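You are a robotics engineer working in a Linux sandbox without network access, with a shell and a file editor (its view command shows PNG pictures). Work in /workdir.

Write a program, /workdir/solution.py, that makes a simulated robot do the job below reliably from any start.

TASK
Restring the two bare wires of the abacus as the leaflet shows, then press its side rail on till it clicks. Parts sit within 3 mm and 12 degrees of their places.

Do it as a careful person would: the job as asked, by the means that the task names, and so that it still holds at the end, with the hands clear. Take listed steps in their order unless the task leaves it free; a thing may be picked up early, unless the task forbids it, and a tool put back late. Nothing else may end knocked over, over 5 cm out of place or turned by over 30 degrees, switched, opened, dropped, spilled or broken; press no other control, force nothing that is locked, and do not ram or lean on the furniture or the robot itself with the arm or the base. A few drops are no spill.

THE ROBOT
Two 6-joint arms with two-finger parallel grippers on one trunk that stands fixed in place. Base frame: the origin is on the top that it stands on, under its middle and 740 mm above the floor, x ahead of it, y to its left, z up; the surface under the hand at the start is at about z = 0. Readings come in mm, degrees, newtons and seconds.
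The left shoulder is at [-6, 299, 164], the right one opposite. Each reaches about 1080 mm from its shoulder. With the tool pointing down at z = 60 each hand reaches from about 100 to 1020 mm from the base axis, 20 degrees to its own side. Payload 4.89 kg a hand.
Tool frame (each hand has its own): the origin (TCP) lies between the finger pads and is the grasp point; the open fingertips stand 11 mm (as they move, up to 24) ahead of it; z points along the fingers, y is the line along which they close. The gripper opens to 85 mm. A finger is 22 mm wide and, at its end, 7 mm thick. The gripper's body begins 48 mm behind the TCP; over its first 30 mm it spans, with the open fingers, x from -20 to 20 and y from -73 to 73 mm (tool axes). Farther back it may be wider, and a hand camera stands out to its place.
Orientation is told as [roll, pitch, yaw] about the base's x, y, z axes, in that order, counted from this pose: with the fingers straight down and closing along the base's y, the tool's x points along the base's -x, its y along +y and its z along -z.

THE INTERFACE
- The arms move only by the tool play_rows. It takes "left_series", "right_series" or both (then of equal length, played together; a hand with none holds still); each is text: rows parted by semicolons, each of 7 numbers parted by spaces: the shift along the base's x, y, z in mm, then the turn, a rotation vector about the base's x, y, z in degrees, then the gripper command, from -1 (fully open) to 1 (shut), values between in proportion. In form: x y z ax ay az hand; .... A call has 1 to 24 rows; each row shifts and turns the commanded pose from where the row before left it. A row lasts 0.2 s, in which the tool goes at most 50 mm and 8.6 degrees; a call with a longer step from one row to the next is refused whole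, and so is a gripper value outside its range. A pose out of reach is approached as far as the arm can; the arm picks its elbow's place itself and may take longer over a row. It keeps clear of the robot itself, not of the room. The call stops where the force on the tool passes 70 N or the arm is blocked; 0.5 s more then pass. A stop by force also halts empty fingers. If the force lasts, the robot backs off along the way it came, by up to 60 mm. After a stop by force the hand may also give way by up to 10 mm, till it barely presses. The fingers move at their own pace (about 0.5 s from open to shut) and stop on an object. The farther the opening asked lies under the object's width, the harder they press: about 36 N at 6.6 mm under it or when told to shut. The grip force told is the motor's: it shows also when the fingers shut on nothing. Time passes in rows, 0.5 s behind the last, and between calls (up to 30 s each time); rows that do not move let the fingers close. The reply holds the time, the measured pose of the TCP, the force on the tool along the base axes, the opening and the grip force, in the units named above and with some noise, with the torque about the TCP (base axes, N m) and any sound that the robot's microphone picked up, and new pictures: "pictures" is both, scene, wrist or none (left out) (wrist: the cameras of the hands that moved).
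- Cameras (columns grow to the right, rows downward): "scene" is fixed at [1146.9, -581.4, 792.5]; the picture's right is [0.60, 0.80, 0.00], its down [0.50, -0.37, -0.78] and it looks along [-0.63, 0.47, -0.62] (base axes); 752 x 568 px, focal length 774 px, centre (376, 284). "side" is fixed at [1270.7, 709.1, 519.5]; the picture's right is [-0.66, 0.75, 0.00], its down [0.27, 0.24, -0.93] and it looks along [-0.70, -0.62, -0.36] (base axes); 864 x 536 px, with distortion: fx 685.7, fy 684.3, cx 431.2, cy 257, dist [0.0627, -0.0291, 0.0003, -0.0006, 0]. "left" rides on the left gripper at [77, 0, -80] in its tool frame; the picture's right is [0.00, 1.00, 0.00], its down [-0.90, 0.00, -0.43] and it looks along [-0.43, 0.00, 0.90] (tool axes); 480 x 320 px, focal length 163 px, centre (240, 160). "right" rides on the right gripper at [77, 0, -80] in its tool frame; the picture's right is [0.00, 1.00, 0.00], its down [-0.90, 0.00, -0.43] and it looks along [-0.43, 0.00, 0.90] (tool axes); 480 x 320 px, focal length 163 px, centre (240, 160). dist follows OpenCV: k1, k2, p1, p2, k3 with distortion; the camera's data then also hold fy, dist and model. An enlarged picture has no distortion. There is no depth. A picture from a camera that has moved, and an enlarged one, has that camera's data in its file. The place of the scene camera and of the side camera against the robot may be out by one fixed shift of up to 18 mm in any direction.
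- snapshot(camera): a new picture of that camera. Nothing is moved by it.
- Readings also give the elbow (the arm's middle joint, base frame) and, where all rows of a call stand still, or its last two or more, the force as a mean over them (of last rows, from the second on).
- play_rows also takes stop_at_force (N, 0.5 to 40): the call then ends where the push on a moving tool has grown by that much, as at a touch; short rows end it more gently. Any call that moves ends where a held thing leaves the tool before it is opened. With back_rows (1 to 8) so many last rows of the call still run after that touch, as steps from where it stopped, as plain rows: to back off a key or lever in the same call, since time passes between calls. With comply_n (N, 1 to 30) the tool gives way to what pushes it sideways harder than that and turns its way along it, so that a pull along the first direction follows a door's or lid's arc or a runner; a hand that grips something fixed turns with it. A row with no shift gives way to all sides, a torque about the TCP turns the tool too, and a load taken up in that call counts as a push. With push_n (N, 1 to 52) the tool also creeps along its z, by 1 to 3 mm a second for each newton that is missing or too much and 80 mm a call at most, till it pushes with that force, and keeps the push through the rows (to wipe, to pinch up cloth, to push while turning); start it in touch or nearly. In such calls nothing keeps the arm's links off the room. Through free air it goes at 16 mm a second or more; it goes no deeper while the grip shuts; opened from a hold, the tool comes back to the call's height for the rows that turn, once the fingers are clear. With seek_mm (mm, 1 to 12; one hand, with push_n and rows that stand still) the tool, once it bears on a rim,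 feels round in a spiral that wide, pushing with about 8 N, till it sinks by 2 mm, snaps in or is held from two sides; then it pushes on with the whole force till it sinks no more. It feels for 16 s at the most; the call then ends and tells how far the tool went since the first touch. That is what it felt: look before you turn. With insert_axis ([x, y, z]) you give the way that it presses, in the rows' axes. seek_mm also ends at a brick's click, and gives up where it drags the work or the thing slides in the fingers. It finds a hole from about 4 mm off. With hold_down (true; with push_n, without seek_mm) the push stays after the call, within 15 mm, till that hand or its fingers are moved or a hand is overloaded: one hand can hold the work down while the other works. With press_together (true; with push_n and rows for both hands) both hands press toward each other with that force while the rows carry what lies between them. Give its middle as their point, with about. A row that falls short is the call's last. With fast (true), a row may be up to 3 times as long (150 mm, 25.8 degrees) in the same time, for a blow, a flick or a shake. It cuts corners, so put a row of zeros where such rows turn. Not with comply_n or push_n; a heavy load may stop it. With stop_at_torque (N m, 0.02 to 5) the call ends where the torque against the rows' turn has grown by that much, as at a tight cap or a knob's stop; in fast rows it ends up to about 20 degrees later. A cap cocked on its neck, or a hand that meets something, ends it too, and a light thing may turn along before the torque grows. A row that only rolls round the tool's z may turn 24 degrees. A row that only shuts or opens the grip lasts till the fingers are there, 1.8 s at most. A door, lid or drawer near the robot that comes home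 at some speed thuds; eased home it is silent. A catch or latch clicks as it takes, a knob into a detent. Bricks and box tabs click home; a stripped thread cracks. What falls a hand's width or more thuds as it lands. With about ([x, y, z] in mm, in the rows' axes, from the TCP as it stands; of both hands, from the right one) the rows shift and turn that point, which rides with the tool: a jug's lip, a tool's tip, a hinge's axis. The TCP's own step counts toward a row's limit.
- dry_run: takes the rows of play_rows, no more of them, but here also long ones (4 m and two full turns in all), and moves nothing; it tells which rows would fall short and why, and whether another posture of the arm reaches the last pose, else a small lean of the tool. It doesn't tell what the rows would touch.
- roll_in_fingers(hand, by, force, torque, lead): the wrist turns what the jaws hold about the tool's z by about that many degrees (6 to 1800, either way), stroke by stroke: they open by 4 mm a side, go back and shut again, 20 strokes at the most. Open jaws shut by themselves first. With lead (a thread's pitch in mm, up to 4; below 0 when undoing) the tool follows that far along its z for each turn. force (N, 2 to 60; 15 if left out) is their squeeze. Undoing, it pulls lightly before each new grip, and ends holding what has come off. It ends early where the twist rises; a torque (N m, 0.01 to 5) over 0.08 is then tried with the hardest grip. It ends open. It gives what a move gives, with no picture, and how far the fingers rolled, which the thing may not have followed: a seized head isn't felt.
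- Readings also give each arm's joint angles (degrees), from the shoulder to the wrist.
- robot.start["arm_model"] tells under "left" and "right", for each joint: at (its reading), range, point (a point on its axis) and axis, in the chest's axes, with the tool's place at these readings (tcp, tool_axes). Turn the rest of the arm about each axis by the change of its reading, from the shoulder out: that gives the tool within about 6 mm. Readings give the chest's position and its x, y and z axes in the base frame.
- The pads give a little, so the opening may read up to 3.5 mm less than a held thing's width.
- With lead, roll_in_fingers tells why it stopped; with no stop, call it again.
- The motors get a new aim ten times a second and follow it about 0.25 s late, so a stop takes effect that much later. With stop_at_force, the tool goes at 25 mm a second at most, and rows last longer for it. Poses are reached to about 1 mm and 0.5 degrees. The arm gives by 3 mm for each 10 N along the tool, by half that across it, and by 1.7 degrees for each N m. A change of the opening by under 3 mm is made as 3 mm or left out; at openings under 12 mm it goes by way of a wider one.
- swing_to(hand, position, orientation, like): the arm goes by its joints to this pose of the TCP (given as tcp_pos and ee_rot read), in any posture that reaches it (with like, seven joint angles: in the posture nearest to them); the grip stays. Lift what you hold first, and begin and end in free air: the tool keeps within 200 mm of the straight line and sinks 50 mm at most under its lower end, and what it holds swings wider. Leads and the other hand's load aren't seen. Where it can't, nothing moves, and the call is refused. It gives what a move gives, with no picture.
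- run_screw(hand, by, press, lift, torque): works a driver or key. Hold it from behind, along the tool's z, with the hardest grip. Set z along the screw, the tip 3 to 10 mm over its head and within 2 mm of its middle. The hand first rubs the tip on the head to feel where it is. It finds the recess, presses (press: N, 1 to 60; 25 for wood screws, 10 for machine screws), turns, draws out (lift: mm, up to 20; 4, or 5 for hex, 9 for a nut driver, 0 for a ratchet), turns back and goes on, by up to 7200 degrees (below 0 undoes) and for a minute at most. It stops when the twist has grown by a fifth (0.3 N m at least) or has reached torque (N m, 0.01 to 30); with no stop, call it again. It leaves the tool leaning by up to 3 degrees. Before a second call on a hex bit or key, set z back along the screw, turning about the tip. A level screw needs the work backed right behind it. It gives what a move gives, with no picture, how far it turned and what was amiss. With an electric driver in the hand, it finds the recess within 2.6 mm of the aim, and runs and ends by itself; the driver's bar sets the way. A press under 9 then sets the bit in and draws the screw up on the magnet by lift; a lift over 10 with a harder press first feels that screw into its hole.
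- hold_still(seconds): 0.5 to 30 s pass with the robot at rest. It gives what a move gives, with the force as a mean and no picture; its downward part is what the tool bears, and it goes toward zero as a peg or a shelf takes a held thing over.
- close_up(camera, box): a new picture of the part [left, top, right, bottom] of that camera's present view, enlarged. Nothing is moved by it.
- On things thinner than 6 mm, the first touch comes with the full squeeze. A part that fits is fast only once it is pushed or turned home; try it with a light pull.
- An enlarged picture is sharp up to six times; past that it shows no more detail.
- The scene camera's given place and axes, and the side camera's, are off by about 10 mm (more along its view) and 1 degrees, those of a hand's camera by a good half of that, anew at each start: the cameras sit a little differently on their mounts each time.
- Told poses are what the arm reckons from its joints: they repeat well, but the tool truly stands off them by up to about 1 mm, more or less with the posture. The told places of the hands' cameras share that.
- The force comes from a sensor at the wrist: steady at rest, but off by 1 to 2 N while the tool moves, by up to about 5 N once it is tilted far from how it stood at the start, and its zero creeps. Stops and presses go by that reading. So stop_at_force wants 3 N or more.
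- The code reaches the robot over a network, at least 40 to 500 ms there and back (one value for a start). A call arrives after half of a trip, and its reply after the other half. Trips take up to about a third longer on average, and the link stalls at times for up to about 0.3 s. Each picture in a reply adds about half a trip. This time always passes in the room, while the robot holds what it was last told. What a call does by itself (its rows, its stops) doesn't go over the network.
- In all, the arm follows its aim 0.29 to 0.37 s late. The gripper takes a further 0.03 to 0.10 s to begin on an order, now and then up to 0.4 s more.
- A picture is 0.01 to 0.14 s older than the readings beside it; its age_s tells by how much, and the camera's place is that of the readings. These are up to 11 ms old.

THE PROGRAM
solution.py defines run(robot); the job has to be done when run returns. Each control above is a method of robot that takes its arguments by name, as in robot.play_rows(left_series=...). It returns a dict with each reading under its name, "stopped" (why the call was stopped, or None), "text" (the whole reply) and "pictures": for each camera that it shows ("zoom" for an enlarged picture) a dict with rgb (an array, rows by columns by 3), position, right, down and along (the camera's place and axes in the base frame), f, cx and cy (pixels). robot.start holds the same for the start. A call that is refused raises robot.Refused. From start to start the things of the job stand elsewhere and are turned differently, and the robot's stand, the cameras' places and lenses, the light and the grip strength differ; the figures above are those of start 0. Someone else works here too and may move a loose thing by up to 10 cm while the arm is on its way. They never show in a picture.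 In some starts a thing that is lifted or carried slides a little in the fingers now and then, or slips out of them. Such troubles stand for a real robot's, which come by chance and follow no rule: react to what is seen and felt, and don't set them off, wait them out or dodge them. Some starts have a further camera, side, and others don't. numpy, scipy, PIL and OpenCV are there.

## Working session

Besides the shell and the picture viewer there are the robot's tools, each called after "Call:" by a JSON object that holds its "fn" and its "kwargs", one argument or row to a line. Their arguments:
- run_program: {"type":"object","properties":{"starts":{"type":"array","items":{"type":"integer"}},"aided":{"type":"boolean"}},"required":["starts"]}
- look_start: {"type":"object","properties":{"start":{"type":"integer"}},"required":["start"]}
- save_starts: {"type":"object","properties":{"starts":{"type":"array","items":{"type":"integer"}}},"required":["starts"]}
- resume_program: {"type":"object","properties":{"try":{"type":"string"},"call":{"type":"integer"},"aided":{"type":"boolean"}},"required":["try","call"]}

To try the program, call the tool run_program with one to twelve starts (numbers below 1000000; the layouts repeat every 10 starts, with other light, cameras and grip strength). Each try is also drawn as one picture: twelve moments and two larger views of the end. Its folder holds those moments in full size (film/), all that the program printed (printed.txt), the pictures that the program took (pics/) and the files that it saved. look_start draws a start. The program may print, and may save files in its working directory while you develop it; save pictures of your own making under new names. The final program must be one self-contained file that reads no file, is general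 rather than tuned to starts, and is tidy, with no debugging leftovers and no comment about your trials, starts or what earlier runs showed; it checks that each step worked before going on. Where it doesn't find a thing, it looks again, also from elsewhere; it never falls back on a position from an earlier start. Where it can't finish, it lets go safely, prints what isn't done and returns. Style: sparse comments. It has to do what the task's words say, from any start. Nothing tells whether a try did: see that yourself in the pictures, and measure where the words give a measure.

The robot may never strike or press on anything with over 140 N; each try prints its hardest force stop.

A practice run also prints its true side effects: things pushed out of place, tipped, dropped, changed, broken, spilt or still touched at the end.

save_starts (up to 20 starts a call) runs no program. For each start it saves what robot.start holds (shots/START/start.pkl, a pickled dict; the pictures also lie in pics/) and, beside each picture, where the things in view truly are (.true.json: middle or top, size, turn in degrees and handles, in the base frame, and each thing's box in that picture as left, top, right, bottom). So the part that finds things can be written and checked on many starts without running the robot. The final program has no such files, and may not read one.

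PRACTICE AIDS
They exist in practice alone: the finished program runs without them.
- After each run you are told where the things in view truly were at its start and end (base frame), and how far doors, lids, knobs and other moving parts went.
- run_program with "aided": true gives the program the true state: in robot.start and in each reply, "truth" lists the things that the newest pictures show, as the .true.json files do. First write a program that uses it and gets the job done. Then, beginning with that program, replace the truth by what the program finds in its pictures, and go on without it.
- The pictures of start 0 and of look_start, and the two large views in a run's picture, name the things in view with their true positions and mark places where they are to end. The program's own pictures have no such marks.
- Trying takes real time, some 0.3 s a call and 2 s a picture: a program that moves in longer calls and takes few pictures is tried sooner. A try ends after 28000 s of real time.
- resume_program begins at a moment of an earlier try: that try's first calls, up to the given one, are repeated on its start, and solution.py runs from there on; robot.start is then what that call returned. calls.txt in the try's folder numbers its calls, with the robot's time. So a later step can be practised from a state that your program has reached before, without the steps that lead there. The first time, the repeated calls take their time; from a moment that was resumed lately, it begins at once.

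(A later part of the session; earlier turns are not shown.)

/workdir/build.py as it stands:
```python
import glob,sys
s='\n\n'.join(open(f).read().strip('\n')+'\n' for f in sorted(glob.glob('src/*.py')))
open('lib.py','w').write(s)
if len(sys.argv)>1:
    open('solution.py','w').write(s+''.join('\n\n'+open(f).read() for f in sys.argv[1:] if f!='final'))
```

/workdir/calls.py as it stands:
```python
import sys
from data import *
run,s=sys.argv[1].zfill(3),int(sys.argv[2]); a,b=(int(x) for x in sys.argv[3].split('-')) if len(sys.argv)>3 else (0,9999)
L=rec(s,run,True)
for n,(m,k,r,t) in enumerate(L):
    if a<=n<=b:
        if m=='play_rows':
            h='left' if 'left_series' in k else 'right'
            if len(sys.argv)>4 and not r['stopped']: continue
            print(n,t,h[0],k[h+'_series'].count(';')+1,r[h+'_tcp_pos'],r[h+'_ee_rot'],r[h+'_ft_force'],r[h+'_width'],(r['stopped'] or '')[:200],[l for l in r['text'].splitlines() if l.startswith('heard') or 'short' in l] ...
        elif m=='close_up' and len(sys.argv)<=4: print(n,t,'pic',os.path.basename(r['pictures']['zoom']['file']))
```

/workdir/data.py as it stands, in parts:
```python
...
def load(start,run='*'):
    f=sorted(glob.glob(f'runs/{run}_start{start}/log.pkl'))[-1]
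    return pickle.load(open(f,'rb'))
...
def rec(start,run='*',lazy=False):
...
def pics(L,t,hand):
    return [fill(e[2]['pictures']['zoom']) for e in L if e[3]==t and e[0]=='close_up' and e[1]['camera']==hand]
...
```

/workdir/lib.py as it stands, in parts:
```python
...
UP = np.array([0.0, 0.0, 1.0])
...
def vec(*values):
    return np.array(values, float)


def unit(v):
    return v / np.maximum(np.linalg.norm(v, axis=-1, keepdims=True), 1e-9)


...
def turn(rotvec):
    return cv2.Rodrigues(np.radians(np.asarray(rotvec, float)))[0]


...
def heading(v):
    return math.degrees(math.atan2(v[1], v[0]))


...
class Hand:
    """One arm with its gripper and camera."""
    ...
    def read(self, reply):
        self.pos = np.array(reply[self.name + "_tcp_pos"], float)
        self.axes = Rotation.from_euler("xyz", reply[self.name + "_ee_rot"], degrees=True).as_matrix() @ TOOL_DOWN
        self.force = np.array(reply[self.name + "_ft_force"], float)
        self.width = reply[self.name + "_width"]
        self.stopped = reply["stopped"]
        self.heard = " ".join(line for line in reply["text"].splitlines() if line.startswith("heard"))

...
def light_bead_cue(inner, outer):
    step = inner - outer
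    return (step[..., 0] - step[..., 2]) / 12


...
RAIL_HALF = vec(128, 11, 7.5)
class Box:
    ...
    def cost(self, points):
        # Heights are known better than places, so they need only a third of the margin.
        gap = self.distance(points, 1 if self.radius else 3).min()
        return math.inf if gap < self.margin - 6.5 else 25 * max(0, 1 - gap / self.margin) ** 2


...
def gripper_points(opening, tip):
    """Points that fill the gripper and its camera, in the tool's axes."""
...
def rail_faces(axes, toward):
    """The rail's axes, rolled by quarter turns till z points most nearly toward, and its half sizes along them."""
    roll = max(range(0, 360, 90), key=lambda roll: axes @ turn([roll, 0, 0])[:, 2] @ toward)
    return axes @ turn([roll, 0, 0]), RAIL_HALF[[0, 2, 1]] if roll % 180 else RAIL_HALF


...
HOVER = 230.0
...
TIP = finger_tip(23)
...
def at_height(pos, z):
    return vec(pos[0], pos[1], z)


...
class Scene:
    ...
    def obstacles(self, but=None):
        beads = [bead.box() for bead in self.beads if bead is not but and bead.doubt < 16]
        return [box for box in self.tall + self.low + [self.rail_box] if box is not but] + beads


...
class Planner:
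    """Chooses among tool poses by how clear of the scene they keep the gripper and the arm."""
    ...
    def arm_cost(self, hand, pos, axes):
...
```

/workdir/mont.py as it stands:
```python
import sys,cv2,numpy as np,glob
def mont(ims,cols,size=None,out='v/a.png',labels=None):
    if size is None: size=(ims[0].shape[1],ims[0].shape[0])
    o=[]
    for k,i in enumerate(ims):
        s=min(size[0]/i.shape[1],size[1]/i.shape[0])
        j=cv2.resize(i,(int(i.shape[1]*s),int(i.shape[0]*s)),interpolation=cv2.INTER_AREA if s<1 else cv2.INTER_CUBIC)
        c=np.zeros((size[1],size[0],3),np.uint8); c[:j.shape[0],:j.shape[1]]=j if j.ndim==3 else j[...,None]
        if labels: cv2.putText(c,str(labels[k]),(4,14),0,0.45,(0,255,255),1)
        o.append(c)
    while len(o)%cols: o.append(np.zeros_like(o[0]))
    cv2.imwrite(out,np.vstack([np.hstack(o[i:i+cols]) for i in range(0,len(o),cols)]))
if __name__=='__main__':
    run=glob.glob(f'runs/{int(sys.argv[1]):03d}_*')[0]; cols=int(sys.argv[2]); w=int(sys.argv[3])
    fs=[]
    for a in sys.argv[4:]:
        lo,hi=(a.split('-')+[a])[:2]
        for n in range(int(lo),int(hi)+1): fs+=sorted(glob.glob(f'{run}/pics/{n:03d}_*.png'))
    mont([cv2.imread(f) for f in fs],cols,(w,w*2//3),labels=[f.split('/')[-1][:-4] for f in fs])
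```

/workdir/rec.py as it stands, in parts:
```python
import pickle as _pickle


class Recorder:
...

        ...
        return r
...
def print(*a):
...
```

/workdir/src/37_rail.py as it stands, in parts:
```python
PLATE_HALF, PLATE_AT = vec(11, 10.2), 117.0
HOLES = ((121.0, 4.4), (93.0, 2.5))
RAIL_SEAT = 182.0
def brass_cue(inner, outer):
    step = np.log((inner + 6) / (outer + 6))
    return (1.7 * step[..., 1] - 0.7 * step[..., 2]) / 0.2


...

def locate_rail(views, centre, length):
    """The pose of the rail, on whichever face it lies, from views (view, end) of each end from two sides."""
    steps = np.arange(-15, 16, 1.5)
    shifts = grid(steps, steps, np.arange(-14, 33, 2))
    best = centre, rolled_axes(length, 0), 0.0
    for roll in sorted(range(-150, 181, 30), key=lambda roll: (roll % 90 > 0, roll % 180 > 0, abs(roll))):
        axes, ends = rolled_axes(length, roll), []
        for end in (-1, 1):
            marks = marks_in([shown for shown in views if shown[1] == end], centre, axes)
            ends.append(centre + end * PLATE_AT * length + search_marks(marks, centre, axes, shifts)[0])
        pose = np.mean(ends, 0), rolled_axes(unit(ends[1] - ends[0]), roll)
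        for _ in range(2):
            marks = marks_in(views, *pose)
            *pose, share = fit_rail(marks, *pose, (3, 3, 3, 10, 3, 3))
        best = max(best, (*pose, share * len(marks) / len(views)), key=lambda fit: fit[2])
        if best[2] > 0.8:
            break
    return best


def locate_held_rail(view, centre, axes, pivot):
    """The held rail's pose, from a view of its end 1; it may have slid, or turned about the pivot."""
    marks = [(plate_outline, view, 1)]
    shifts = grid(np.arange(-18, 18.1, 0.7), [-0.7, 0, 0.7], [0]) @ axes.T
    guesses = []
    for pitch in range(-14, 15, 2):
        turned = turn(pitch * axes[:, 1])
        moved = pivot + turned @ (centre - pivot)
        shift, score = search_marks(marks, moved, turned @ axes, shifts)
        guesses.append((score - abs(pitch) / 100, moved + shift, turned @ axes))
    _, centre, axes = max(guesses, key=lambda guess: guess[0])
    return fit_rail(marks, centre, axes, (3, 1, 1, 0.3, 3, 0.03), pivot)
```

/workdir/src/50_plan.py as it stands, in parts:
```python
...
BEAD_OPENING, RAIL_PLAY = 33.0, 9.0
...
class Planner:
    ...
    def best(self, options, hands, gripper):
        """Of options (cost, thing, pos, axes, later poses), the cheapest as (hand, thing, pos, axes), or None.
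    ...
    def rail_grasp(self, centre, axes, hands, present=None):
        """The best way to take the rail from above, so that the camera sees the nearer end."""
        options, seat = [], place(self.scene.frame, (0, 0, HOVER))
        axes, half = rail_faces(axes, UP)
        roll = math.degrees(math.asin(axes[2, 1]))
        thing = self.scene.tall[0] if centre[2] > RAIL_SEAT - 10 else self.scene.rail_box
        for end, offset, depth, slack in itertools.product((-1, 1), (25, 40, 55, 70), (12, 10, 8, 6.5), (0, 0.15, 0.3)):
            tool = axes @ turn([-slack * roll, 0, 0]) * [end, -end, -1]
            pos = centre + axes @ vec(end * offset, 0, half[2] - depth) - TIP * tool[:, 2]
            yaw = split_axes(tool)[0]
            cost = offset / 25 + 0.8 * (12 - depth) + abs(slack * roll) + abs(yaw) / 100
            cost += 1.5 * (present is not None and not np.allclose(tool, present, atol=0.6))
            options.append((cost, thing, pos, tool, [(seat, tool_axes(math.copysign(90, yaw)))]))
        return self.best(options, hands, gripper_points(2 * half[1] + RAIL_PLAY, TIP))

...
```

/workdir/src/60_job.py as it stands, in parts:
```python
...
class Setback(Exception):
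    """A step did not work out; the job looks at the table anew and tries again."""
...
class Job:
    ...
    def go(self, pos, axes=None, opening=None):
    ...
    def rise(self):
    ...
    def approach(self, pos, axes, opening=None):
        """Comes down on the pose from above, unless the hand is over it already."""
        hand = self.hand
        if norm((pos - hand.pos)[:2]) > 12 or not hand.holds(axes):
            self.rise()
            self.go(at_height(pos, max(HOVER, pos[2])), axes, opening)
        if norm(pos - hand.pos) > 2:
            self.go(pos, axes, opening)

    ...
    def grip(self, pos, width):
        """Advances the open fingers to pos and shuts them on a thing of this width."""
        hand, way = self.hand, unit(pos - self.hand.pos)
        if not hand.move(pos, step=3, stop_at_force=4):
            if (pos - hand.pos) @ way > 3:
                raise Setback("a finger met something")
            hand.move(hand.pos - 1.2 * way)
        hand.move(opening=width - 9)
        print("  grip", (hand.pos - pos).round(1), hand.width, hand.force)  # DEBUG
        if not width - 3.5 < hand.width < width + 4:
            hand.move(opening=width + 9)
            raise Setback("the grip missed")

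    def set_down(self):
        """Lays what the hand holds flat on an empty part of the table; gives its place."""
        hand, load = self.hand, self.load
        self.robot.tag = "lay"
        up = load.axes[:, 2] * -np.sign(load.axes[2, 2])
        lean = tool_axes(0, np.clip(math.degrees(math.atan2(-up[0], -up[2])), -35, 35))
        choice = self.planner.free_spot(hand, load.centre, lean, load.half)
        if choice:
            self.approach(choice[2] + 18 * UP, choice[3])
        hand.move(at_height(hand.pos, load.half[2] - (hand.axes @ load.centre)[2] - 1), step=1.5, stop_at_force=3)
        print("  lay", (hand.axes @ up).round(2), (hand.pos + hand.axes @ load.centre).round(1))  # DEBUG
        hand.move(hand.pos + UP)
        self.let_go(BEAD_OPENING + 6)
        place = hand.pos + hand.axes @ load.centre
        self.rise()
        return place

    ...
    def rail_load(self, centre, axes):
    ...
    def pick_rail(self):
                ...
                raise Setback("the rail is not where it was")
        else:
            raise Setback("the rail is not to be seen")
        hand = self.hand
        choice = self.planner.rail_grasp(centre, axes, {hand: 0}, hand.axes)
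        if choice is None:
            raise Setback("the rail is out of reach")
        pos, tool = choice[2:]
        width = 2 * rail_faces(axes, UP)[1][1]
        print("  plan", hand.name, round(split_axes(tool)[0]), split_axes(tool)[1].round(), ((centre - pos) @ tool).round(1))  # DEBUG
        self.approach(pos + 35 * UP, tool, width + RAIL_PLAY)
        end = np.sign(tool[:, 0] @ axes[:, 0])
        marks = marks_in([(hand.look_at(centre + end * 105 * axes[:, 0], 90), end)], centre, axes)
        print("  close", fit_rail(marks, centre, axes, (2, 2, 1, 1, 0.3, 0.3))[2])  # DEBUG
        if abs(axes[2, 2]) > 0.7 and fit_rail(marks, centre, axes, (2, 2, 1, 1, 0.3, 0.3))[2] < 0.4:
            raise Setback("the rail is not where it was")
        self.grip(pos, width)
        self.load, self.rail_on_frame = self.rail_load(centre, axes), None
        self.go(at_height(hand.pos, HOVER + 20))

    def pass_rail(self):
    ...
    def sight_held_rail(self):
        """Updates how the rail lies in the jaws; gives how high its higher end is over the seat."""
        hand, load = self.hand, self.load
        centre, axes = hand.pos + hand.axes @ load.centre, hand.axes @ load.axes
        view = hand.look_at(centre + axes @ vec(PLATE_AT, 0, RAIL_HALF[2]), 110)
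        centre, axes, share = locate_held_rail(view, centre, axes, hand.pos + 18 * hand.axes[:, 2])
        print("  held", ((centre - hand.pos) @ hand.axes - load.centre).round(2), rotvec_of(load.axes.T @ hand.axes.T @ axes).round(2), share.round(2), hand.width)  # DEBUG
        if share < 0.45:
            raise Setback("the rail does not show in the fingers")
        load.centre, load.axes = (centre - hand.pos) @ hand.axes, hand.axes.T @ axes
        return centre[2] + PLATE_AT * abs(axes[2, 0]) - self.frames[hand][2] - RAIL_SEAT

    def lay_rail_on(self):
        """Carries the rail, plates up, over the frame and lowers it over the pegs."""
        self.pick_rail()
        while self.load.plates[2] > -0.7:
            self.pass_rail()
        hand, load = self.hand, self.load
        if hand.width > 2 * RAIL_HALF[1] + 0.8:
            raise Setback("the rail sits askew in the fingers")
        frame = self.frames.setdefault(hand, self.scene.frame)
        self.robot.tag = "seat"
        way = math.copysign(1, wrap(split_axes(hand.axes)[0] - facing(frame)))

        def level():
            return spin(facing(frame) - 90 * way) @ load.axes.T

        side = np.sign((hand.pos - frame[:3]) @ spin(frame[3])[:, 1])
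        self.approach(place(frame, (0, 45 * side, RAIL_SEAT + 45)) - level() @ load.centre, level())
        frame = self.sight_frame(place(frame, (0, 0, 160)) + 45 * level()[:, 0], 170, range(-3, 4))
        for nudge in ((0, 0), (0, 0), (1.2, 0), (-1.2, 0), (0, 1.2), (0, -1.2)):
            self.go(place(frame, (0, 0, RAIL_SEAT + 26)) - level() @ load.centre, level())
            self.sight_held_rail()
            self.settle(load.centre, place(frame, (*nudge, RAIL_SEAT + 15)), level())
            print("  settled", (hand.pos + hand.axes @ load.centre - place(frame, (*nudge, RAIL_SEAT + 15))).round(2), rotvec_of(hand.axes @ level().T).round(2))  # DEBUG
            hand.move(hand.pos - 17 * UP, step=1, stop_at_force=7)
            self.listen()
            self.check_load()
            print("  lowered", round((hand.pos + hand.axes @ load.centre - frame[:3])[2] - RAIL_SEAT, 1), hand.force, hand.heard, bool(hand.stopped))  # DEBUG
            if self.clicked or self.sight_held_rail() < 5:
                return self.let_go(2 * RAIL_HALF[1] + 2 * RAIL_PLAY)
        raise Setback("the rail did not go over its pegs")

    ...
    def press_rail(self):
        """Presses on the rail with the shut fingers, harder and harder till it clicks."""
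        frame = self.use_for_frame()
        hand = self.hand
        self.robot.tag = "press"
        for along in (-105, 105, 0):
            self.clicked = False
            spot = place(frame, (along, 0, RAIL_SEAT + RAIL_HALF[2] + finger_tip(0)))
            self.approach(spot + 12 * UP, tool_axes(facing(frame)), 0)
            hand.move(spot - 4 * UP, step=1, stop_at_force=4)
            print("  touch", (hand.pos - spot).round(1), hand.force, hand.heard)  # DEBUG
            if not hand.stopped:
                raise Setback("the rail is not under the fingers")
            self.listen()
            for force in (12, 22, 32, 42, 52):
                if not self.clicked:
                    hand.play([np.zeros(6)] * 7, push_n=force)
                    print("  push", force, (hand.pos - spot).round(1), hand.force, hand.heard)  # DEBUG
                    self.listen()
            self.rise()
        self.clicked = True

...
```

```bash
cd /workdir && cat runs/016_start63/dbg.txt | cut -c1-220 | head -30; ls runs/016_start63; python3 - <<'E'
import pickle
from data import *
L=rec(33,'009',True)
for t in L[0][2]['truth']: print(t)
E
```

```text
STEP laying the rail on
survey [ 506. -120.    0.   90.] 0.72 [542.  302.    0.  -16.8] 0.97 [('l', 494, -396, 0), ('l', 494, -336, 0), ('l', 440, -542, 0), ('l', 558, -396, 0), ('l', 626, -396, 0), ('d', 608, 102, 0), ('l', 560, -338, 0), ('d'
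gauge right [-0.02  0.   -0.05  0.59  0.34  0.28] [ 505.24 -119.32    0.72   90.1 ] [1.   0.93 0.86 0.99 1.  ]
  rail [544.1 304.5  13.4] [-27.1   0.1 -16.4] 0.85
Trying again: the rail is out of reach
survey [ 505.23661177 -119.31840391    0.71680045   90.09646984] 1.0 [542.  302.    0.  -16.8] 0.97 [('l', 494, -336, 0), ('l', 494, -394, 0), ('d', 598, 58, 0), ('l', 442, -542, 0), ('l', 560, -338, 0), ('l', 558, -394,
  rail [ 500.9 -113.1  180.3] [11.6  6.1 86.4] 0.3
  rail on [17.1 16.1]
  rail [544.1 304.3  13.9] [-27.1   0.5 -16.4] 0.8
Trying again: the rail is out of reach
survey [ 505.23661177 -119.31840391    0.71680045   90.09646984] 1.0 [542.  302.    0.  -16.8] 0.97 [('l', 494, -336, 0), ('l', 496, -396, 0), ('l', 442, -542, 0), ('l', 560, -338, 0), ('l', 558, -394, 0), ('d', 598, 58,
  rail [ 510.  -126.9  177.2] [-176.8   -7.3   86.2] 0.28
  rail on [21.6 17.9]
  rail [544.1 304.2  14.2] [-27.3   0.4 -16.4] 0.78
Trying again: the rail is out of reach
survey [ 505.23661177 -119.31840391    0.71680045   90.09646984] 1.0 [542.  302.    0.  -16.8] 0.97 [('l', 494, -336, 0), ('l', 496, -396, 0), ('l', 442, -542, 0), ('l', 558, -394, 0), ('d', 598, 56, 0), ('d', 608, 102, 
  rail [ 500.7 -120.1  174.7] [-0.4  3.5 88.8] 0.38
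  rail on [ 7.2 15.2]
  rail [544.2 304.5  13.9] [-27.2   0.4 -16.4] 0.88
Trying again: the rail is out of reach
survey [ 505.23661177 -119.31840391    0.71680045   90.09646984] 1.0 [542.  302.    0.  -17.4] 0.97 [('l', 494, -336, 0), ('l', 494, -394, 0), ('l', 442, -542, 0), ('d', 598, 56, 0), ('l', 558, -394, 0), ('l', 560, -338,
  rail [ 501.9 -123.   177.1] [ 4.2  0.1 88.3] 0.37
  rail on [9.6 6.9]
  rail [544.1 304.3  13.9] [-27.1   0.3 -16.4] 0.85
Trying again: the rail is out of reach
survey [ 505.23661177 -119.31840391    0.71680045   90.09646984] 1.0 [542.  302.    0.  -16.8] 0.97 [('l', 494, -336, 0), ('l', 496, -396, 0), ('l', 442, -542, 0), ('d', 598, 58, 0), ('l', 560, -338, 0), ('l', 558, -394,
  rail [ 502.9 -123.5  176.7] [ 1.7 -1.9 88.8] 0.43
  rail on [11.7  4.8]
  rail [544.  304.1  13.9] [-27.1   0.3 -16.4] 0.85
Trying again: the rail is out of reach
calls.txt
dbg.txt
film
film.png
pics
printed.txt
rec.pkl
solution.py
{'name': 'light abacus bead', 'centre': [493.0, -336.0, 16.0], 'size': [24.0, 24.0, 12.0], 'yaw': 90.0, 'tilt': 0, 'foot_top_z': [10.0, 22.0]}
{'name': 'light abacus bead', 'centre': [559.0, -338.0, 16.0], 'size': [24.0, 24.0, 12.0], 'yaw': 90.0, 'tilt': 0, 'foot_top_z': [10.0, 22.0]}
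{'name': 'light abacus bead', 'centre': [485.0, 172.0, 16.0], 'size': [24.0, 24.0, 12.0], 'yaw': -99.0, 'tilt': 0, 'foot_top_z': [10.0, 22.0]}
{'name': 'light abacus bead', 'centre': [440.0, -541.0, 6.0], 'size': [24.0, 24.0, 12.0], 'yaw': 65.0, 'tilt': 0, 'foot_top_z': [0.0, 12.0]}
{'name': 'dark abacus bead', 'centre': [494.0, -452.0, 16.0], 'size': [24.0, 24.0, 12.0], 'yaw': 90.0, 'tilt': 0, 'foot_top_z': [10.0, 22.0]}
{'name': 'dark abacus bead', 'centre': [599.0, 56.0, 16.0], 'size': [24.0, 24.0, 12.0], 'yaw': -89.0, 'tilt': 0, 'foot_top_z': [10.0, 22.0]}
{'name': 'light abacus bead', 'centre': [557.0, -394.0, 16.0], 'size': [24.0, 24.0, 12.0], 'yaw': 90.0, 'tilt': 0, 'foot_top_z': [10.0, 22.0]}
{'name': 'light abacus bead', 'centre': [619.0, -199.0, 6.0], 'size': [24.0, 24.0, 12.0], 'yaw': -51.0, 'tilt': 0, 'foot_top_z': [0.0, 12.0]}
{'name': 'light abacus bead', 'centre': [486.0, 85.0, 16.0], 'size': [24.0, 24.0, 12.0], 'yaw': 90.0, 'tilt': 0, 'foot_top_z': [10.0, 22.0]}
{'name': 'light abacus bead', 'centre': [494.0, -394.0, 16.0], 'size': [24.0, 24.0, 12.0], 'yaw': 90.0, 'tilt': 0, 'foot_top_z': [10.0, 22.0]}
{'name': 'light abacus bead', 'centre': [624.0, -395.0, 16.0], 'size': [24.0, 24.0, 12.0], 'yaw': 90.0, 'tilt': 0, 'foot_top_z': [10.0, 22.0]}
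{'name': 'dark abacus bead', 'centre': [610.0, 102.0, 16.0], 'size': [24.0, 24.0, 12.0], 'yaw': 132.0, 'tilt': 0, 'foot_top_z': [10.0, 22.0]}
{'name': 'dark abacus bead', 'centre': [556.0, -453.0, 16.0], 'size': [24.0, 24.0, 12.0], 'yaw': 90.0, 'tilt': 0, 'foot_top_z': [10.0, 22.0]}
{'name': 'light abacus bead', 'centre': [677.0, 154.0, 11.0], 'size': [24.0, 24.0, 12.0], 'yaw': -84.0, 'tilt': 90, 'foot_top_z': [-5.0, 27.0]}
{'name': 'abacus side rail', 'centre': [544.0, 303.0, 12.0], 'size': [256.0, 22.0, 15.0], 'yaw': 163.0, 'tilt': 28, 'foot_top_z': [0.0, 24.0]}
{'name': 'open abacus frame', 'centre': [505.0, -120.0, 100.0], 'size': [256.0, 24.0, 167.0], 'yaw': 90.0, 'tilt': 0, 'foot_top_z': [16.0, 183.0]}
```

```bash
cd /workdir && python3 - <<'E'
from data import *
from lib import *
L=rec(63,'016',True)
print([ (n,e[3]) for n,e in enumerate(L) if e[0]=='close_up'][:40])
P=pics(L,'rail','right')[:4]
cv2.imwrite('v/a.png',np.vstack([np.hstack([p['rgb'][...,::-1] for p in P[i:i+2]]) for i in (0,2)]))
S=pickle.load(open('v/scene33.pkl','rb'))
for b in S.low: print(b.centre,b.half,heading(b.axes[:,0]))
class R: start=L[0][2]
H=[Hand(R,n) for n in('left','right')]; P=Planner(S,H)
c=vec(544.1,304.5,13.4); ax=Rotation.from_euler('xyz',[-27.1,.1,-16.4],degrees=True).as_matrix()
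axes,half=rail_faces(ax,UP); roll=math.degrees(math.asin(axes[2,1]))
g=gripper_points(22+9,TIP)
for end,offset,depth,slack in itertools.product((-1,1),(25,70),(12,6.5),(0,0.3,.6,1)):
    tool = axes @ turn([-slack * roll, 0, 0]) * [end, -end, -1]
    pos = c + axes @ vec(end * offset, 0, half[2] - depth) - TIP * tool[:, 2]
    pts=g@tool.T+pos
    print(end,offset,depth,slack,pts[:,2].min().round(1),[round(b.cost(pts),1) for b in [S.table]+S.obstacles(S.rail_box) if b.cost(pts)>0],[round(P.arm_cost(h,pos,tool),1) for h in H],[round(P.arm_cost(h,at_height(pos,HOVER),tool),1) for h in H])
E
```

```text
[(3, 'survey'), (4, 'survey'), (6, 'survey'), (7, 'survey'), (9, 'survey'), (10, 'survey'), (12, 'survey'), (13, 'survey'), (16, 'survey'), (17, 'survey'), (19, 'survey'), (20, 'survey'), (22, 'survey'), (23, 'survey'), (25, 'survey'), (26, 'survey'), (29, 'gauge'), (31, 'gauge'), (33, 'gauge'), (35, 'gauge'), (37, 'gauge'), (40, 'rail'), (41, 'rail'), (43, 'rail'), (44, 'rail'), (46, 'survey'), (47, 'survey'), (49, 'survey'), (50, 'survey'), (52, 'survey'), (53, 'survey'), (55, 'survey'), (56, 'survey'), (59, 'survey'), (60, 'survey'), (62, 'survey'), (63, 'survey'), (65, 'survey'), (66, 'survey'), (68, 'survey')]
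[ 508. -120.   -2.] [135.  51.  18.] 90.0
[453. 219.  -1.] [ 5. 25. 19.] 0.0
[595. 219.  -1.] [ 5. 25. 19.] 0.0
[ 524. -396.   -5.] [140. 100.  15.] 0.0
[524. 154.  -5.] [140. 100.  15.] 0.0
-1 25 12 0 -1.1 [inf] [np.float64(23.4), inf] [np.float64(11.7), inf]
-1 25 12 0.3 1.9 [] [np.float64(18.8), inf] [np.float64(8.9), inf]
-1 25 12 0.6 5.1 [] [np.float64(12.8), np.float64(15.5)] [np.float64(6.1), inf]
-1 25 12 1 9.4 [] [np.float64(9.2), np.float64(2.9)] [np.float64(4.1), np.float64(3.0)]
-1 25 6.5 0 3.8 [] [np.float64(23.4), inf] [np.float64(11.7), inf]
-1 25 6.5 0.3 6.8 [] [np.float64(18.8), inf] [np.float64(8.9), inf]
-1 25 6.5 0.6 10.0 [] [np.float64(12.7), inf] [np.float64(6.1), inf]
-1 25 6.5 1 14.3 [] [np.float64(9.2), np.float64(2.9)] [np.float64(4.1), np.float64(3.0)]
-1 70 12 0 -1.0 [np.float64(84.7), inf] [np.float64(22.7), inf] [np.float64(11.0), inf]
-1 70 12 0.3 2.0 [] [np.float64(20.2), inf] [np.float64(8.0), inf]
-1 70 12 0.6 5.2 [] [np.float64(13.7), np.float64(14.8)] [np.float64(4.9), inf]
-1 70 12 1 9.5 [] [np.float64(8.2), np.float64(2.9)] [np.float64(4.0), np.float64(2.8)]
-1 70 6.5 0 3.9 [inf] [np.float64(22.7), inf] [np.float64(11.0), inf]
-1 70 6.5 0.3 6.9 [] [np.float64(20.2), inf] [np.float64(8.0), inf]
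-1 70 6.5 0.6 10.1 [] [np.float64(14.2), np.float64(16.0)] [np.float64(4.9), inf]
-1 70 6.5 1 14.4 [] [np.float64(8.1), np.float64(2.9)] [np.float64(4.0), np.float64(2.9)]
1 25 12 0 -1.1 [inf] [np.float64(23.5), inf] [np.float64(12.8), inf]
1 25 12 0.3 1.9 [] [np.float64(16.8), inf] [np.float64(10.2), inf]
1 25 12 0.6 5.0 [] [np.float64(13.7), inf] [np.float64(7.6), inf]
1 25 12 1 9.3 [] [np.float64(10.4), np.float64(4.3)] [np.float64(4.3), inf]
1 25 6.5 0 3.7 [] [np.float64(22.8), inf] [np.float64(13.0), inf]
1 25 6.5 0.3 6.8 [] [np.float64(16.8), inf] [np.float64(10.2), inf]
1 25 6.5 0.6 9.9 [] [np.float64(13.6), inf] [np.float64(7.6), inf]
1 25 6.5 1 14.2 [] [np.float64(10.4), np.float64(4.7)] [np.float64(4.3), inf]
1 70 12 0 -1.2 [inf] [np.float64(21.6), inf] [np.float64(14.0), inf]
1 70 12 0.3 1.8 [] [np.float64(16.5), inf] [np.float64(11.6), inf]
1 70 12 0.6 4.9 [] [np.float64(14.4), inf] [np.float64(9.2), inf]
1 70 12 1 9.3 [] [np.float64(12.2), np.float64(4.8)] [np.float64(6.1), inf]
1 70 6.5 0 3.7 [] [np.float64(21.6), inf] [np.float64(14.0), inf]
1 70 6.5 0.3 6.7 [] [np.float64(16.5), inf] [np.float64(11.8), inf]
1 70 6.5 0.6 9.8 [] [np.float64(14.4), inf] [np.float64(9.2), inf]
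1 70 6.5 1 14.1 [] [np.float64(12.1), np.float64(5.2)] [np.float64(6.1), inf]
```

View /workdir/v/a.png

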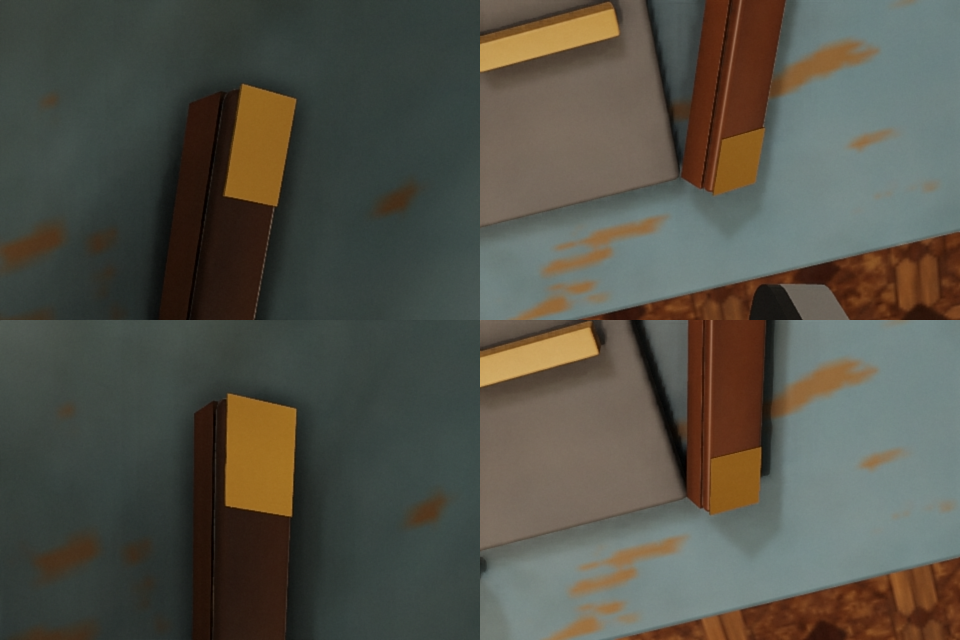

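```bash
cd /workdir && for d in 013_start40 013_start41 015_start50 016_start60; do echo == $d; (cat runs/$d/dbg.txt 2>/dev/null || cat runs/$d/printed.txt) | grep -E "held|settled|lowered|touch|push|rail|Trying" | cut -c1-170 | head -34; done
```

```text
== 013_start40
STEP laying the rail on
  rail [525.4 419.8  34.6] [-0.8  0.1  0.1] [1.   0.97 0.86 1.  ]
  held [1.7  0.1  0.72] [-0.02  2.26  0.03] [0.39 1.  ] 22.0
Trying again: the rail does not show in the fingers
  rail on [-0.62 -0.73 -1.27] [0.25 0.25]
  rail [409.   96.3  17.5] [  0.2  -0.1 -90.1] [1.   1.   0.89 0.5 ]
  held [ 0.12 -0.03  4.01] [-0.03 -0.21  0.09] [0.52 1.  ] 22.0
  settled [ 0.07 -0.14 -0.55] [ 0.07 -0.2  -0.1 ]
  lowered -1.3 [ 0.  -0.5 -0.4] 
  rail on [0.25 0.02 2.09] [1.   0.75]
STEP pressing the rail home
  touch [ 0.2 -0.   0.3] [-0.2 -0.4  0.8] 
  push 12 [ 0.1 -0.1 -0.1] [-0.1  0.  12.5] 
  push 22 [ 0.2 -0.3 -1.4] [-1.8 -0.7 20.5] heard: snap
  rail on [ 0.03 -0.35  0.78] [1.   0.75]
The abacus is strung and its rail is on.
== 013_start41
STEP laying the rail on
  rail [504.9 491.8  25.2] [  5.9  -3.8 -54.2] [1.   0.81 0.69 0.81]
  held [-0.35  1.75  0.71] [-0.13 -0.46  0.04] [1.   0.61] 22.0
  settled [ 0.14  0.04 -0.1 ] [-0.17  0.07 -0.07]
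  lowered 3.7 [ 0.2 -0.5  1.5] 
  rail on [-1.76 -1.18  0.61] [0.61 0.14]
Trying again: the step does not show as done
Trying again: the abacus is not where it was
Trying again: the abacus is not where it was
Trying again: the abacus is not where it was
Trying again: the abacus is not where it was
Trying again: the abacus is not where it was
Not done: laying the rail on; pressing the rail home
== 015_start50
STEP laying the rail on
  rail [525.9 418.2  25.7] [-0.8 -0.1  0.2] 0.81
Trying again: flipped on purpose
  rail [508.1  77.1 174.1] [-1.2  2.8 91. ] 0.32
  rail on [ 4.9 13.4]
  rail [408.3  65.8   9.3] [176.5   0.  -90. ] 0.91
Trying again: the arm did not get there (None)
Trying again: the arm did not get there (None)
Trying again: the arm did not get there (None)
Trying again: the arm did not get there (None)
Trying again: the arm did not get there (None)
Not done: laying the rail on; pressing the rail home
== 016_start60
STEP laying the rail on
  rail [525.9 419.7  26.6] [-0.2  0.1 -0.1] 0.81
Trying again: flipped on purpose
  rail [500.5  87.2 180.9] [-3.3  6.4 87.9] 0.33
  rail on [17.1 15.5]
  rail [408.7  63.9   8.9] [179.7  -0.  -90.2] 0.98
  held [ 0.57 -0.53  1.88] [ 0.   -3.29 -0.  ] 0.97 22.1
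  settled [ 0.15  0.15 -0.2 ] [-0.01 -0.1   0.01]
  lowered -0.6 [-0.1 -0.2  4.4]  False
  held [0.44 0.43 1.73] [-0.   -3.09  0.  ] 1.0 22.1
  rail [505.5  80.2 184.6] [ 0.2 -0.1 90.1] 1.0
  rail on [2.1 2.5]
STEP pressing the rail home
  touch [ 0.4  0.2 -0.2] [0.3 0.4 2. ] 
  push 12 [ 0.9 -0.  -1.1] [-1.1 -1.  12.3] 
  push 22 [ 1.1  0.1 -1.2] [-2.1 -2.6 23.4] 
  push 32 [ 1.   0.2 -1.3] [-2.6 -4.6 31.6] 
  push 42 [ 1.1  0.3 -1.3] [-2.8 -3.8 42.1] 
  push 52 [ 1.7  0.3 -1.5] [-4.2 -5.  51. ] heard: snap
  touch [-1.1 -0.  -1.4] [0.1 0.3 1.8] 
  push 12 [-0.8 -0.  -1.5] [-1.4 -1.3 13. ] 
  push 22 [-0.3  0.2 -1.5] [-2.4 -2.7 22.5] 
  push 32 [ 0.   0.3 -1.5] [-3.3 -4.2 32.2] 
  push 42 [ 0.2  0.3 -1.5] [-3.7 -5.  41.5] 
  push 52 [ 0.2  0.1 -1.4] [-4.3 -5.9 50.9] 
  touch [ 0.6 -0.7 -1.1] [0.1 0.6 1.7] 
  push 12 [ 0.8 -0.7 -1.2] [-0.8 -1.2 12.2] 
  push 22 [ 1.  -0.4 -1.3] [-2.5 -2.4 22.1] 
  push 32 [ 1.1 -0.4 -1.4] [-3.6 -6.2 32.8] 
  push 42 [ 0.8 -0.5 -1.4] [-3.1 -4.6 42.3] 
  push 52 [ 1.  -0.5 -1.5] [-4.5 -6.3 52.4] 
  rail [505.9  80.9 183.3] [ 1.   0.  90.1] 0.85
  rail on [1.5 1.2]
The abacus is strung and its rail is on.
```

```bash
cd /workdir && python3 - <<'E'
import re
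def sub(f,a,b):
    s=open(f).read(); assert s.count(a)==1,(f,a,s.count(a)); open(f,'w').write(s.replace(a,b))
sub('src/37_rail.py','''    step = np.log((inner + 6) / (outer + 6))
    return (1.7 * step[..., 1] - 0.7 * step[..., 2]) / 0.2''','''    step = inner - outer
    return (1.7 * step[..., 1] - 0.7 * step[..., 2]) / 15''')
sub('src/37_rail.py','vec(11, 10.2)','vec(11, 10.1)')
sub('src/37_rail.py','range(-14, 15, 2)','range(-16, 17, 4)')
sub('src/37_rail.py','(3, 1, 1, 0.3, 3, 0.03)','(3, 1, 2, 0.3, 0.7, 0.03)')
sub('src/37_rail.py','''def locate_rail(''','''def rail_width(axes):
    """How wide the rail is from above."""
    return 2 * np.abs(unit(np.cross(UP, axes[:, 0])) @ axes) @ RAIL_HALF


def locate_rail(''')
sub('src/50_plan.py','''        axes, half = rail_faces(axes, UP)
        roll = math.degrees(math.asin(axes[2, 1]))''','''        gripper = gripper_points(rail_width(axes) + RAIL_PLAY, TIP)
        axes, half = rail_faces(axes, UP)
        roll = math.degrees(math.asin(axes[2, 1]))''')
sub('src/50_plan.py','(0, 0.15, 0.3)','(0, 0.3, 1)')
sub('src/50_plan.py','pos = centre + axes @ vec(end * offset, 0, half[2] - depth) - TIP * tool[:, 2]','pos = centre + tool @ vec(offset, 0, depth - half[2] - TIP)')
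sub('src/50_plan.py','abs(slack * roll) + abs(yaw) / 100','min(abs(slack * roll), 8) + abs(yaw) / 100')
sub('src/50_plan.py','self.best(options, hands, gripper_points(2 * half[1] + RAIL_PLAY, TIP))','self.best(options, hands, gripper)')
sub('src/60_job.py','''        width = 2 * rail_faces(axes, UP)[1][1]
''','')
sub('src/60_job.py','tool, width + RAIL_PLAY)','tool, rail_width(axes) + RAIL_PLAY)')
sub('src/60_job.py','''        self.grip(pos, width)
        self.load, self.rail_on_frame = self.rail_load(centre, axes), None
        self.go(at_height(hand.pos, HOVER + 20))
''','''        load = self.rail_load(centre, axes)
        self.grip(pos, 2 * load.half[1])
        self.load, self.rail_on_frame = self.rail_load(centre, axes), None
        self.go(at_height(hand.pos, HOVER + 20))
        if hand.width > 2 * load.half[1] + 0.8:
            raise Setback("the rail sits askew in the fingers")
''')
sub('src/60_job.py','''        if hand.width > 2 * RAIL_HALF[1] + 0.8:
            raise Setback("the rail sits askew in the fingers")
        frame =''','''        frame =''')
sub('src/60_job.py','width - 3.5 < hand.width < width + 4:','width - 3.5 < hand.width < width + 5.5:')
sub('src/60_job.py','''        """Updates how the rail lies in the jaws; gives how high its higher end is over the seat."""
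''','''        """Updates how the rail lies in the jaws."""
''')
sub('src/60_job.py','''        return centre[2] + PLATE_AT * abs(axes[2, 0]) - self.frames[hand][2] - RAIL_SEAT
''','')
sub('src/60_job.py','''        hand, load = self.hand, self.load
        frame = self.frames.setdefault(hand, self.scene.frame)''','''        hand, load, depth = self.hand, self.load, self.load.centre[2]
        frame = self.frames.setdefault(hand, self.scene.frame)''')
s=open('src/60_job.py').read()
s=s.replace('RAIL_SEAT + 15','RAIL_SEAT + 18').replace('RAIL_SEAT + 26','RAIL_SEAT + 30').replace('hand.pos - 17 * UP','hand.pos - 23 * UP')
s=s.replace('round((hand.pos + hand.axes @ load.centre - frame[:3])[2] - RAIL_SEAT, 1)','round(hand.pos[2] - depth - frame[2] - RAIL_SEAT, 1)')
s=s.replace('if self.clicked or self.sight_held_rail() < 5:','if hand.pos[2] - depth < frame[2] + RAIL_SEAT + 6:')
s=s.replace('''        for along in (-105, 105, 0):
            self.clicked = False
''','''        for along in (0, -60, 60):
''').replace('''            self.rise()
        self.clicked = True
''','''            self.rise()
            if self.clicked:
                break
''')
open('src/60_job.py','w').write(s)
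E
grep -n "def press_rail" -A28 src/60_job.py; python3 build.py rec.py
```

```text
425:    def press_rail(self):
426-        """Presses on the rail with the shut fingers, harder and harder till it clicks."""
427-        frame = self.use_for_frame()
428-        hand = self.hand
429-        self.robot.tag = "press"
430-        for along in (0, -60, 60):
431-            spot = place(frame, (along, 0, RAIL_SEAT + RAIL_HALF[2] + finger_tip(0)))
432-            self.approach(spot + 12 * UP, tool_axes(facing(frame)), 0)
433-            hand.move(spot - 4 * UP, step=1, stop_at_force=4)
434-            print("  touch", (hand.pos - spot).round(1), hand.force, hand.heard)  # DEBUG
435-            if not hand.stopped:
436-                raise Setback("the rail is not under the fingers")
437-            self.listen()
438-            for force in (12, 22, 32, 42, 52):
439-                if not self.clicked:
440-                    hand.play([np.zeros(6)] * 7, push_n=force)
441-                    print("  push", force, (hand.pos - spot).round(1), hand.force, hand.heard)  # DEBUG
442-                    self.listen()
443-            self.rise()
444-            if self.clicked:
445-                break
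446-
447-    def rail_is_home(self):
448-        return self.clicked and self.rail_is_on()
449-
450-    # The whole job
451-
452-    def persist(self, step, check, *arguments):
453-        """Does the step till the check confirms it, looking the table over anew after each setback."""
```

Call:
{"fn": "run_program", "kwargs": {
  "starts": [70,73]
}}

```text
start 70: the program ran to its end; ended at 632 s after 418 calls; force stops 0; side effects: none; picture: runs/017_start70/film.png
truly, at the start (base frame, mm): light abacus bead middle [493.0, -136.0, 16.0], turned 90.0 degrees; light abacus bead middle [559.0, -138.0, 16.0], turned 90.0 degrees; light abacus bead middle [466.0, 360.0, 16.0], turned 53.0 degrees; light abacus bead middle [657.0, -265.0, 16.0], turned 150.0 degrees; dark abacus bead middle [494.0, -251.0, 16.0], turned 90.0 degrees; dark abacus bead middle [553.0, 284.0, 16.0], turned 90.0 degrees; light abacus bead middle [557.0, -194.0, 16.0], turned 90.0 degrees; light abacus bead middle [599.0, 11.0, 6.0], turned -5.0 degrees; light abacus bead middle [532.0, 240.0, 6.0], turned 113.0 degrees; light abacus bead middle [494.0, -194.0, 16.0], turned 90.0 degrees; light abacus bead middle [601.0, -228.0, 16.0], turned -33.0 degrees; dark abacus bead middle [589.0, 343.0, 16.0], turned 90.0 degrees; dark abacus bead middle [556.0, -253.0, 16.0], turned 90.0 degrees; light abacus bead middle [442.0, 312.0, 16.0], turned -67.0 degrees; abacus side rail middle [525.0, 419.0, 26.0], turned -180.0 degrees; open abacus frame middle [505.0, 80.0, 100.0], turned 90.0 degrees
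truly, at the end (base frame, mm): light abacus bead middle [505.0, 79.0, 60.0], turned 89.0 degrees; light abacus bead middle [505.0, 80.0, 72.0], turned 89.0 degrees; light abacus bead middle [506.0, 80.0, 48.0], turned 61.0 degrees; light abacus bead middle [505.0, 80.0, 143.0], turned 164.0 degrees; dark abacus bead middle [505.0, 112.0, 48.0], turned 90.0 degrees; dark abacus bead middle [505.0, 80.0, 84.0], turned 89.0 degrees; light abacus bead middle [505.0, 80.0, 119.0], turned 89.0 degrees; light abacus bead middle [505.0, 111.0, 72.0], turned -70.0 degrees; light abacus bead middle [506.0, 111.0, 36.0], turned -158.0 degrees; light abacus bead middle [505.0, 80.0, 107.0], turned 89.0 degrees; light abacus bead middle [505.0, 80.0, 131.0], turned -23.0 degrees; dark abacus bead middle [505.0, 79.0, 95.0], turned 89.0 degrees; dark abacus bead middle [506.0, 111.0, 60.0], turned 91.0 degrees; light abacus bead middle [505.0, 80.0, 36.0], turned -68.0 degrees; abacus side rail middle [505.0, 80.0, 182.0], turned 90.0 degrees; noodle machine crank middle [276.0, -644.0, 187.0], turned to 0.0 degrees (shut 0.0, open 360.0)
truly, parts that move: noodle machine crank turns from 0 (shut) to 360 (open) degrees: 0 at the start, 0 to 0 on the way, 0 at the end
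Trying again: a bead is not where it was
The abacus is strung and its rail is on.

start 73: the program ran to its end; ended at 510 s after 309 calls; force stops 0; side effects: loose bead14 is still touched; picture: runs/017_start73/film.png
truly, at the start (base frame, mm): light abacus bead middle [493.0, -336.0, 16.0], turned 90.0 degrees; light abacus bead middle [559.0, -338.0, 16.0], turned 90.0 degrees; light abacus bead middle [485.0, 172.0, 16.0], turned -99.0 degrees; light abacus bead middle [440.0, -541.0, 6.0], turned 65.0 degrees; dark abacus bead middle [494.0, -452.0, 16.0], turned 90.0 degrees; dark abacus bead middle [599.0, 56.0, 16.0], turned -89.0 degrees; light abacus bead middle [557.0, -394.0, 16.0], turned 90.0 degrees; light abacus bead middle [619.0, -199.0, 6.0], turned -51.0 degrees; light abacus bead middle [486.0, 85.0, 16.0], turned 90.0 degrees; light abacus bead middle [494.0, -394.0, 16.0], turned 90.0 degrees; light abacus bead middle [624.0, -395.0, 16.0], turned 90.0 degrees; dark abacus bead middle [610.0, 102.0, 16.0], turned 132.0 degrees; dark abacus bead middle [556.0, -453.0, 16.0], turned 90.0 degrees; light abacus bead middle [677.0, 154.0, 11.0], turned -84.0 degrees; abacus side rail middle [544.0, 303.0, 12.0], turned 163.0 degrees; open abacus frame middle [505.0, -120.0, 100.0], turned 90.0 degrees
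truly, at the end (base frame, mm): light abacus bead middle [505.0, -121.0, 48.0], turned 91.0 degrees; light abacus bead middle [505.0, -121.0, 107.0], turned 92.0 degrees; light abacus bead middle [505.0, -90.0, 36.0], turned -113.0 degrees; light abacus bead middle [505.0, -120.0, 60.0], turned 69.0 degrees; dark abacus bead middle [505.0, -120.0, 84.0], turned 90.0 degrees; dark abacus bead middle [504.0, -90.0, 48.0], turned -80.0 degrees; light abacus bead middle [505.0, -120.0, 72.0], turned 84.0 degrees; light abacus bead middle [504.0, -121.0, 143.0], turned -92.0 degrees; light abacus bead middle [505.0, -121.0, 131.0], turned 118.0 degrees; light abacus bead middle [505.0, -121.0, 36.0], turned 90.0 degrees; light abacus bead middle [505.0, -121.0, 119.0], turned 92.0 degrees; dark abacus bead middle [504.0, -89.0, 60.0], turned 130.0 degrees; dark abacus bead middle [505.0, -120.0, 95.0], turned 100.0 degrees; light abacus bead middle [643.0, 3.0, 61.0], turned -93.0 degrees; abacus side rail middle [544.0, 303.0, 12.0], turned 163.0 degrees; open abacus frame middle [505.0, -120.0, 100.0], turned 90.0 degrees
Trying again: the arm did not get there (stopped in row 5 (right hand): the arm was blocked (forearm on something outside); the co
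Trying again: the arm did not get there (stopped in row 2 (right hand): the arm was blocked (forearm on something outside); the co
Trying again: the arm did not get there (stopped in row 2 (right hand): the arm was blocked (forearm on something outside); the co
Trying again: the arm did not get there (stopped in row 2 (right hand): the arm was blocked (forearm on something outside); the co
Trying again: the arm did not get there (stopped in row 2 (right hand): the arm was blocked (forearm on something outside); the co
Trying again: the arm did not get there (stopped in row 2 (right hand): the arm was blocked (forearm on something outside); the co
Stopped: the arm did not get there (stopped in row 2 (right hand): the arm was blocked (forearm on something outside); the command
Not done: light bead 4 of bare wire 2; laying the rail on; pressing the rail home
```

```bash
cd /workdir; tail -22 runs/017_start73/dbg.txt | cut -c1-330; python3 calls.py 17 73 288-309 | cut -c1-250
```

```text
  sight dark [610.  102.5  14.1] tilt 6 share 1.00
  sight dark [609.5 102.4  17.3] tilt 4 share 0.61
  plan right 0 [ 0. -0.  0.] [ 0.   0.  19.3]
  grip [0.4 0.  0.7] 24.5 [-0.2  0.8  1. ]
  wires [ 0.31 -0.05  0.   -0.01] [1.   0.83]
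  held [-0.77  0.22 -0.26] [0.04 0.   0.  ] 0.85 24.5
  settled [0.16 0.1  0.45]
  insert True [  0.5   0.3 -18.6] [0.7 0.7 0.2] 24.5
  count 0.62
STEP light bead 4 of bare wire 2
  sight light [677.2 155.    7.9] tilt 86 share 0.99
  sight light [675.8 154.6  13.5] tilt 88 share 0.64
  plan right 0 [ -0. -28.   0.] [ 3.  -0.  19.3]
  grip [-0.1 -0.1 -0. ] 23.1 [0.4 0.2 0.8]
Trying again: the arm did not get there (stopped in row 5 (right hand): the arm was blocked (forearm on something outside); the commanded pose is now the measured one)
Trying again: the arm did not get there (stopped in row 2 (right hand): the arm was blocked (forearm on something outside); the commanded pose is now the measured one)
Trying again: the arm did not get there (stopped in row 2 (right hand): the arm was blocked (forearm on something outside); the commanded pose is now the measured one)
Trying again: the arm did not get there (stopped in row 2 (right hand): the arm was blocked (forearm on something outside); the commanded pose is now the measured one)
Trying again: the arm did not get there (stopped in row 2 (right hand): the arm was blocked (forearm on something outside); the commanded pose is now the measured one)
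Trying again: the arm did not get there (stopped in row 2 (right hand): the arm was blocked (forearm on something outside); the commanded pose is now the measured one)
Stopped: the arm did not get there (stopped in row 2 (right hand): the arm was blocked (forearm on something outside); the commanded pose is now the measured one)
Not done: light bead 4 of bare wire 2; laying the rail on; pressing the rail home
288 thread r 16 [505.0, -89.0, 191.5] [0.2, 0.3, 0.2] [0.7, 0.7, 0.2] 24.5  []
289 thread r 1 [504.8, -89.1, 190.5] [0.2, 0.3, 0.2] [0.7, 0.4, 0.6] 32.5  ['heard: thud']
290 count r 1 [504.4, -89.5, 230.3] [0.2, 0.2, 0.2] [0.7, 0.5, -1.3] 32.5  []
291 count r 3 [424.5, -89.7, 220.2] [0.1, -15.1, 0.1] [0.6, -0.1, 0.0] 50.3  []
292 count pic 331_zoom.png
293 pick r 1 [424.3, -89.5, 229.7] [0.1, -14.9, 0.2] [0.5, 0.1, -0.5] 50.3  []
294 pick r 9 [682.1, 154.7, 229.2] [-0.3, -0.2, 0.0] [0.7, 0.0, -0.7] 33.2  []
295 pick pic 335_zoom.png
296 pick r 4 [673.4, 154.7, 230.8] [0.2, -28.1, -3.1] [0.7, 0.0, 0.0] 33.2  []
297 pick r 4 [673.6, 155.6, 72.8] [0.1, -28.0, -3.1] [0.3, 0.0, 0.2] 33.2  []
298 pick pic 338_zoom.png
299 pick r 1 [669.0, 154.5, 77.0] [-0.4, -27.7, -0.5] [1.0, 0.2, 0.1] 33.2  []
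300 pick r 15 [669.2, 154.5, 32.1] [-0.4, -27.7, -0.5] [0.6, 0.4, 0.7] 33.2  []
301 pick r 1 [669.2, 154.5, 32.0] [-0.4, -27.7, -0.5] [0.4, 0.2, 0.8] 23.1  []
302 pick r 5 [669.0, 154.2, 230.0] [-0.4, -27.8, -0.5] [0.5, 0.1, -0.4] 23.1  []
303 lay r 6 [624.4, 4.2, 230.0] [0.2, -35.2, -29.7] [1.3, 0.7, 0.2] 23.1  []
304 lay r 5 [629.6, 6.8, 82.5] [0.8, -35.5, -30.8] [1.5, 0.1, -0.5] 23.1 stopped in row 5 (right hand): the arm was blocked (forearm on something outside); the commanded pose is now the measured one []
305 lay r 2 [631.5, 8.2, 83.0] [2.0, -35.7, -31.5] [0.9, -0.4, -0.4] 23.1 stopped in row 2 (right hand): the arm was blocked (forearm on something outside); the commanded pose is now the measured one []
306 lay r 2 [632.4, 8.2, 84.1] [2.4, -35.8, -31.6] [0.7, 0.2, -0.8] 23.1 stopped in row 2 (right hand): the arm was blocked (forearm on something outside); the commanded pose is now the measured one []
307 lay r 2 [632.8, 7.8, 84.9] [2.7, -36.0, -31.9] [1.6, -0.1, -0.2] 23.1 stopped in row 2 (right hand): the arm was blocked (forearm on something outside); the commanded pose is now the measured one []
308 lay r 2 [633.9, 8.6, 80.8] [2.6, -36.1, -31.6] [1.2, -0.2, 0.0] 23.1 stopped in row 2 (right hand): the arm was blocked (forearm on something outside); the commanded pose is now the measured one []
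309 lay r 2 [634.3, 8.4, 85.4] [2.8, -36.2, -31.9] [1.3, 0.1, -0.7] 23.1 stopped in row 2 (right hand): the arm was blocked (forearm on something outside); the commanded pose is now the measured one []
```

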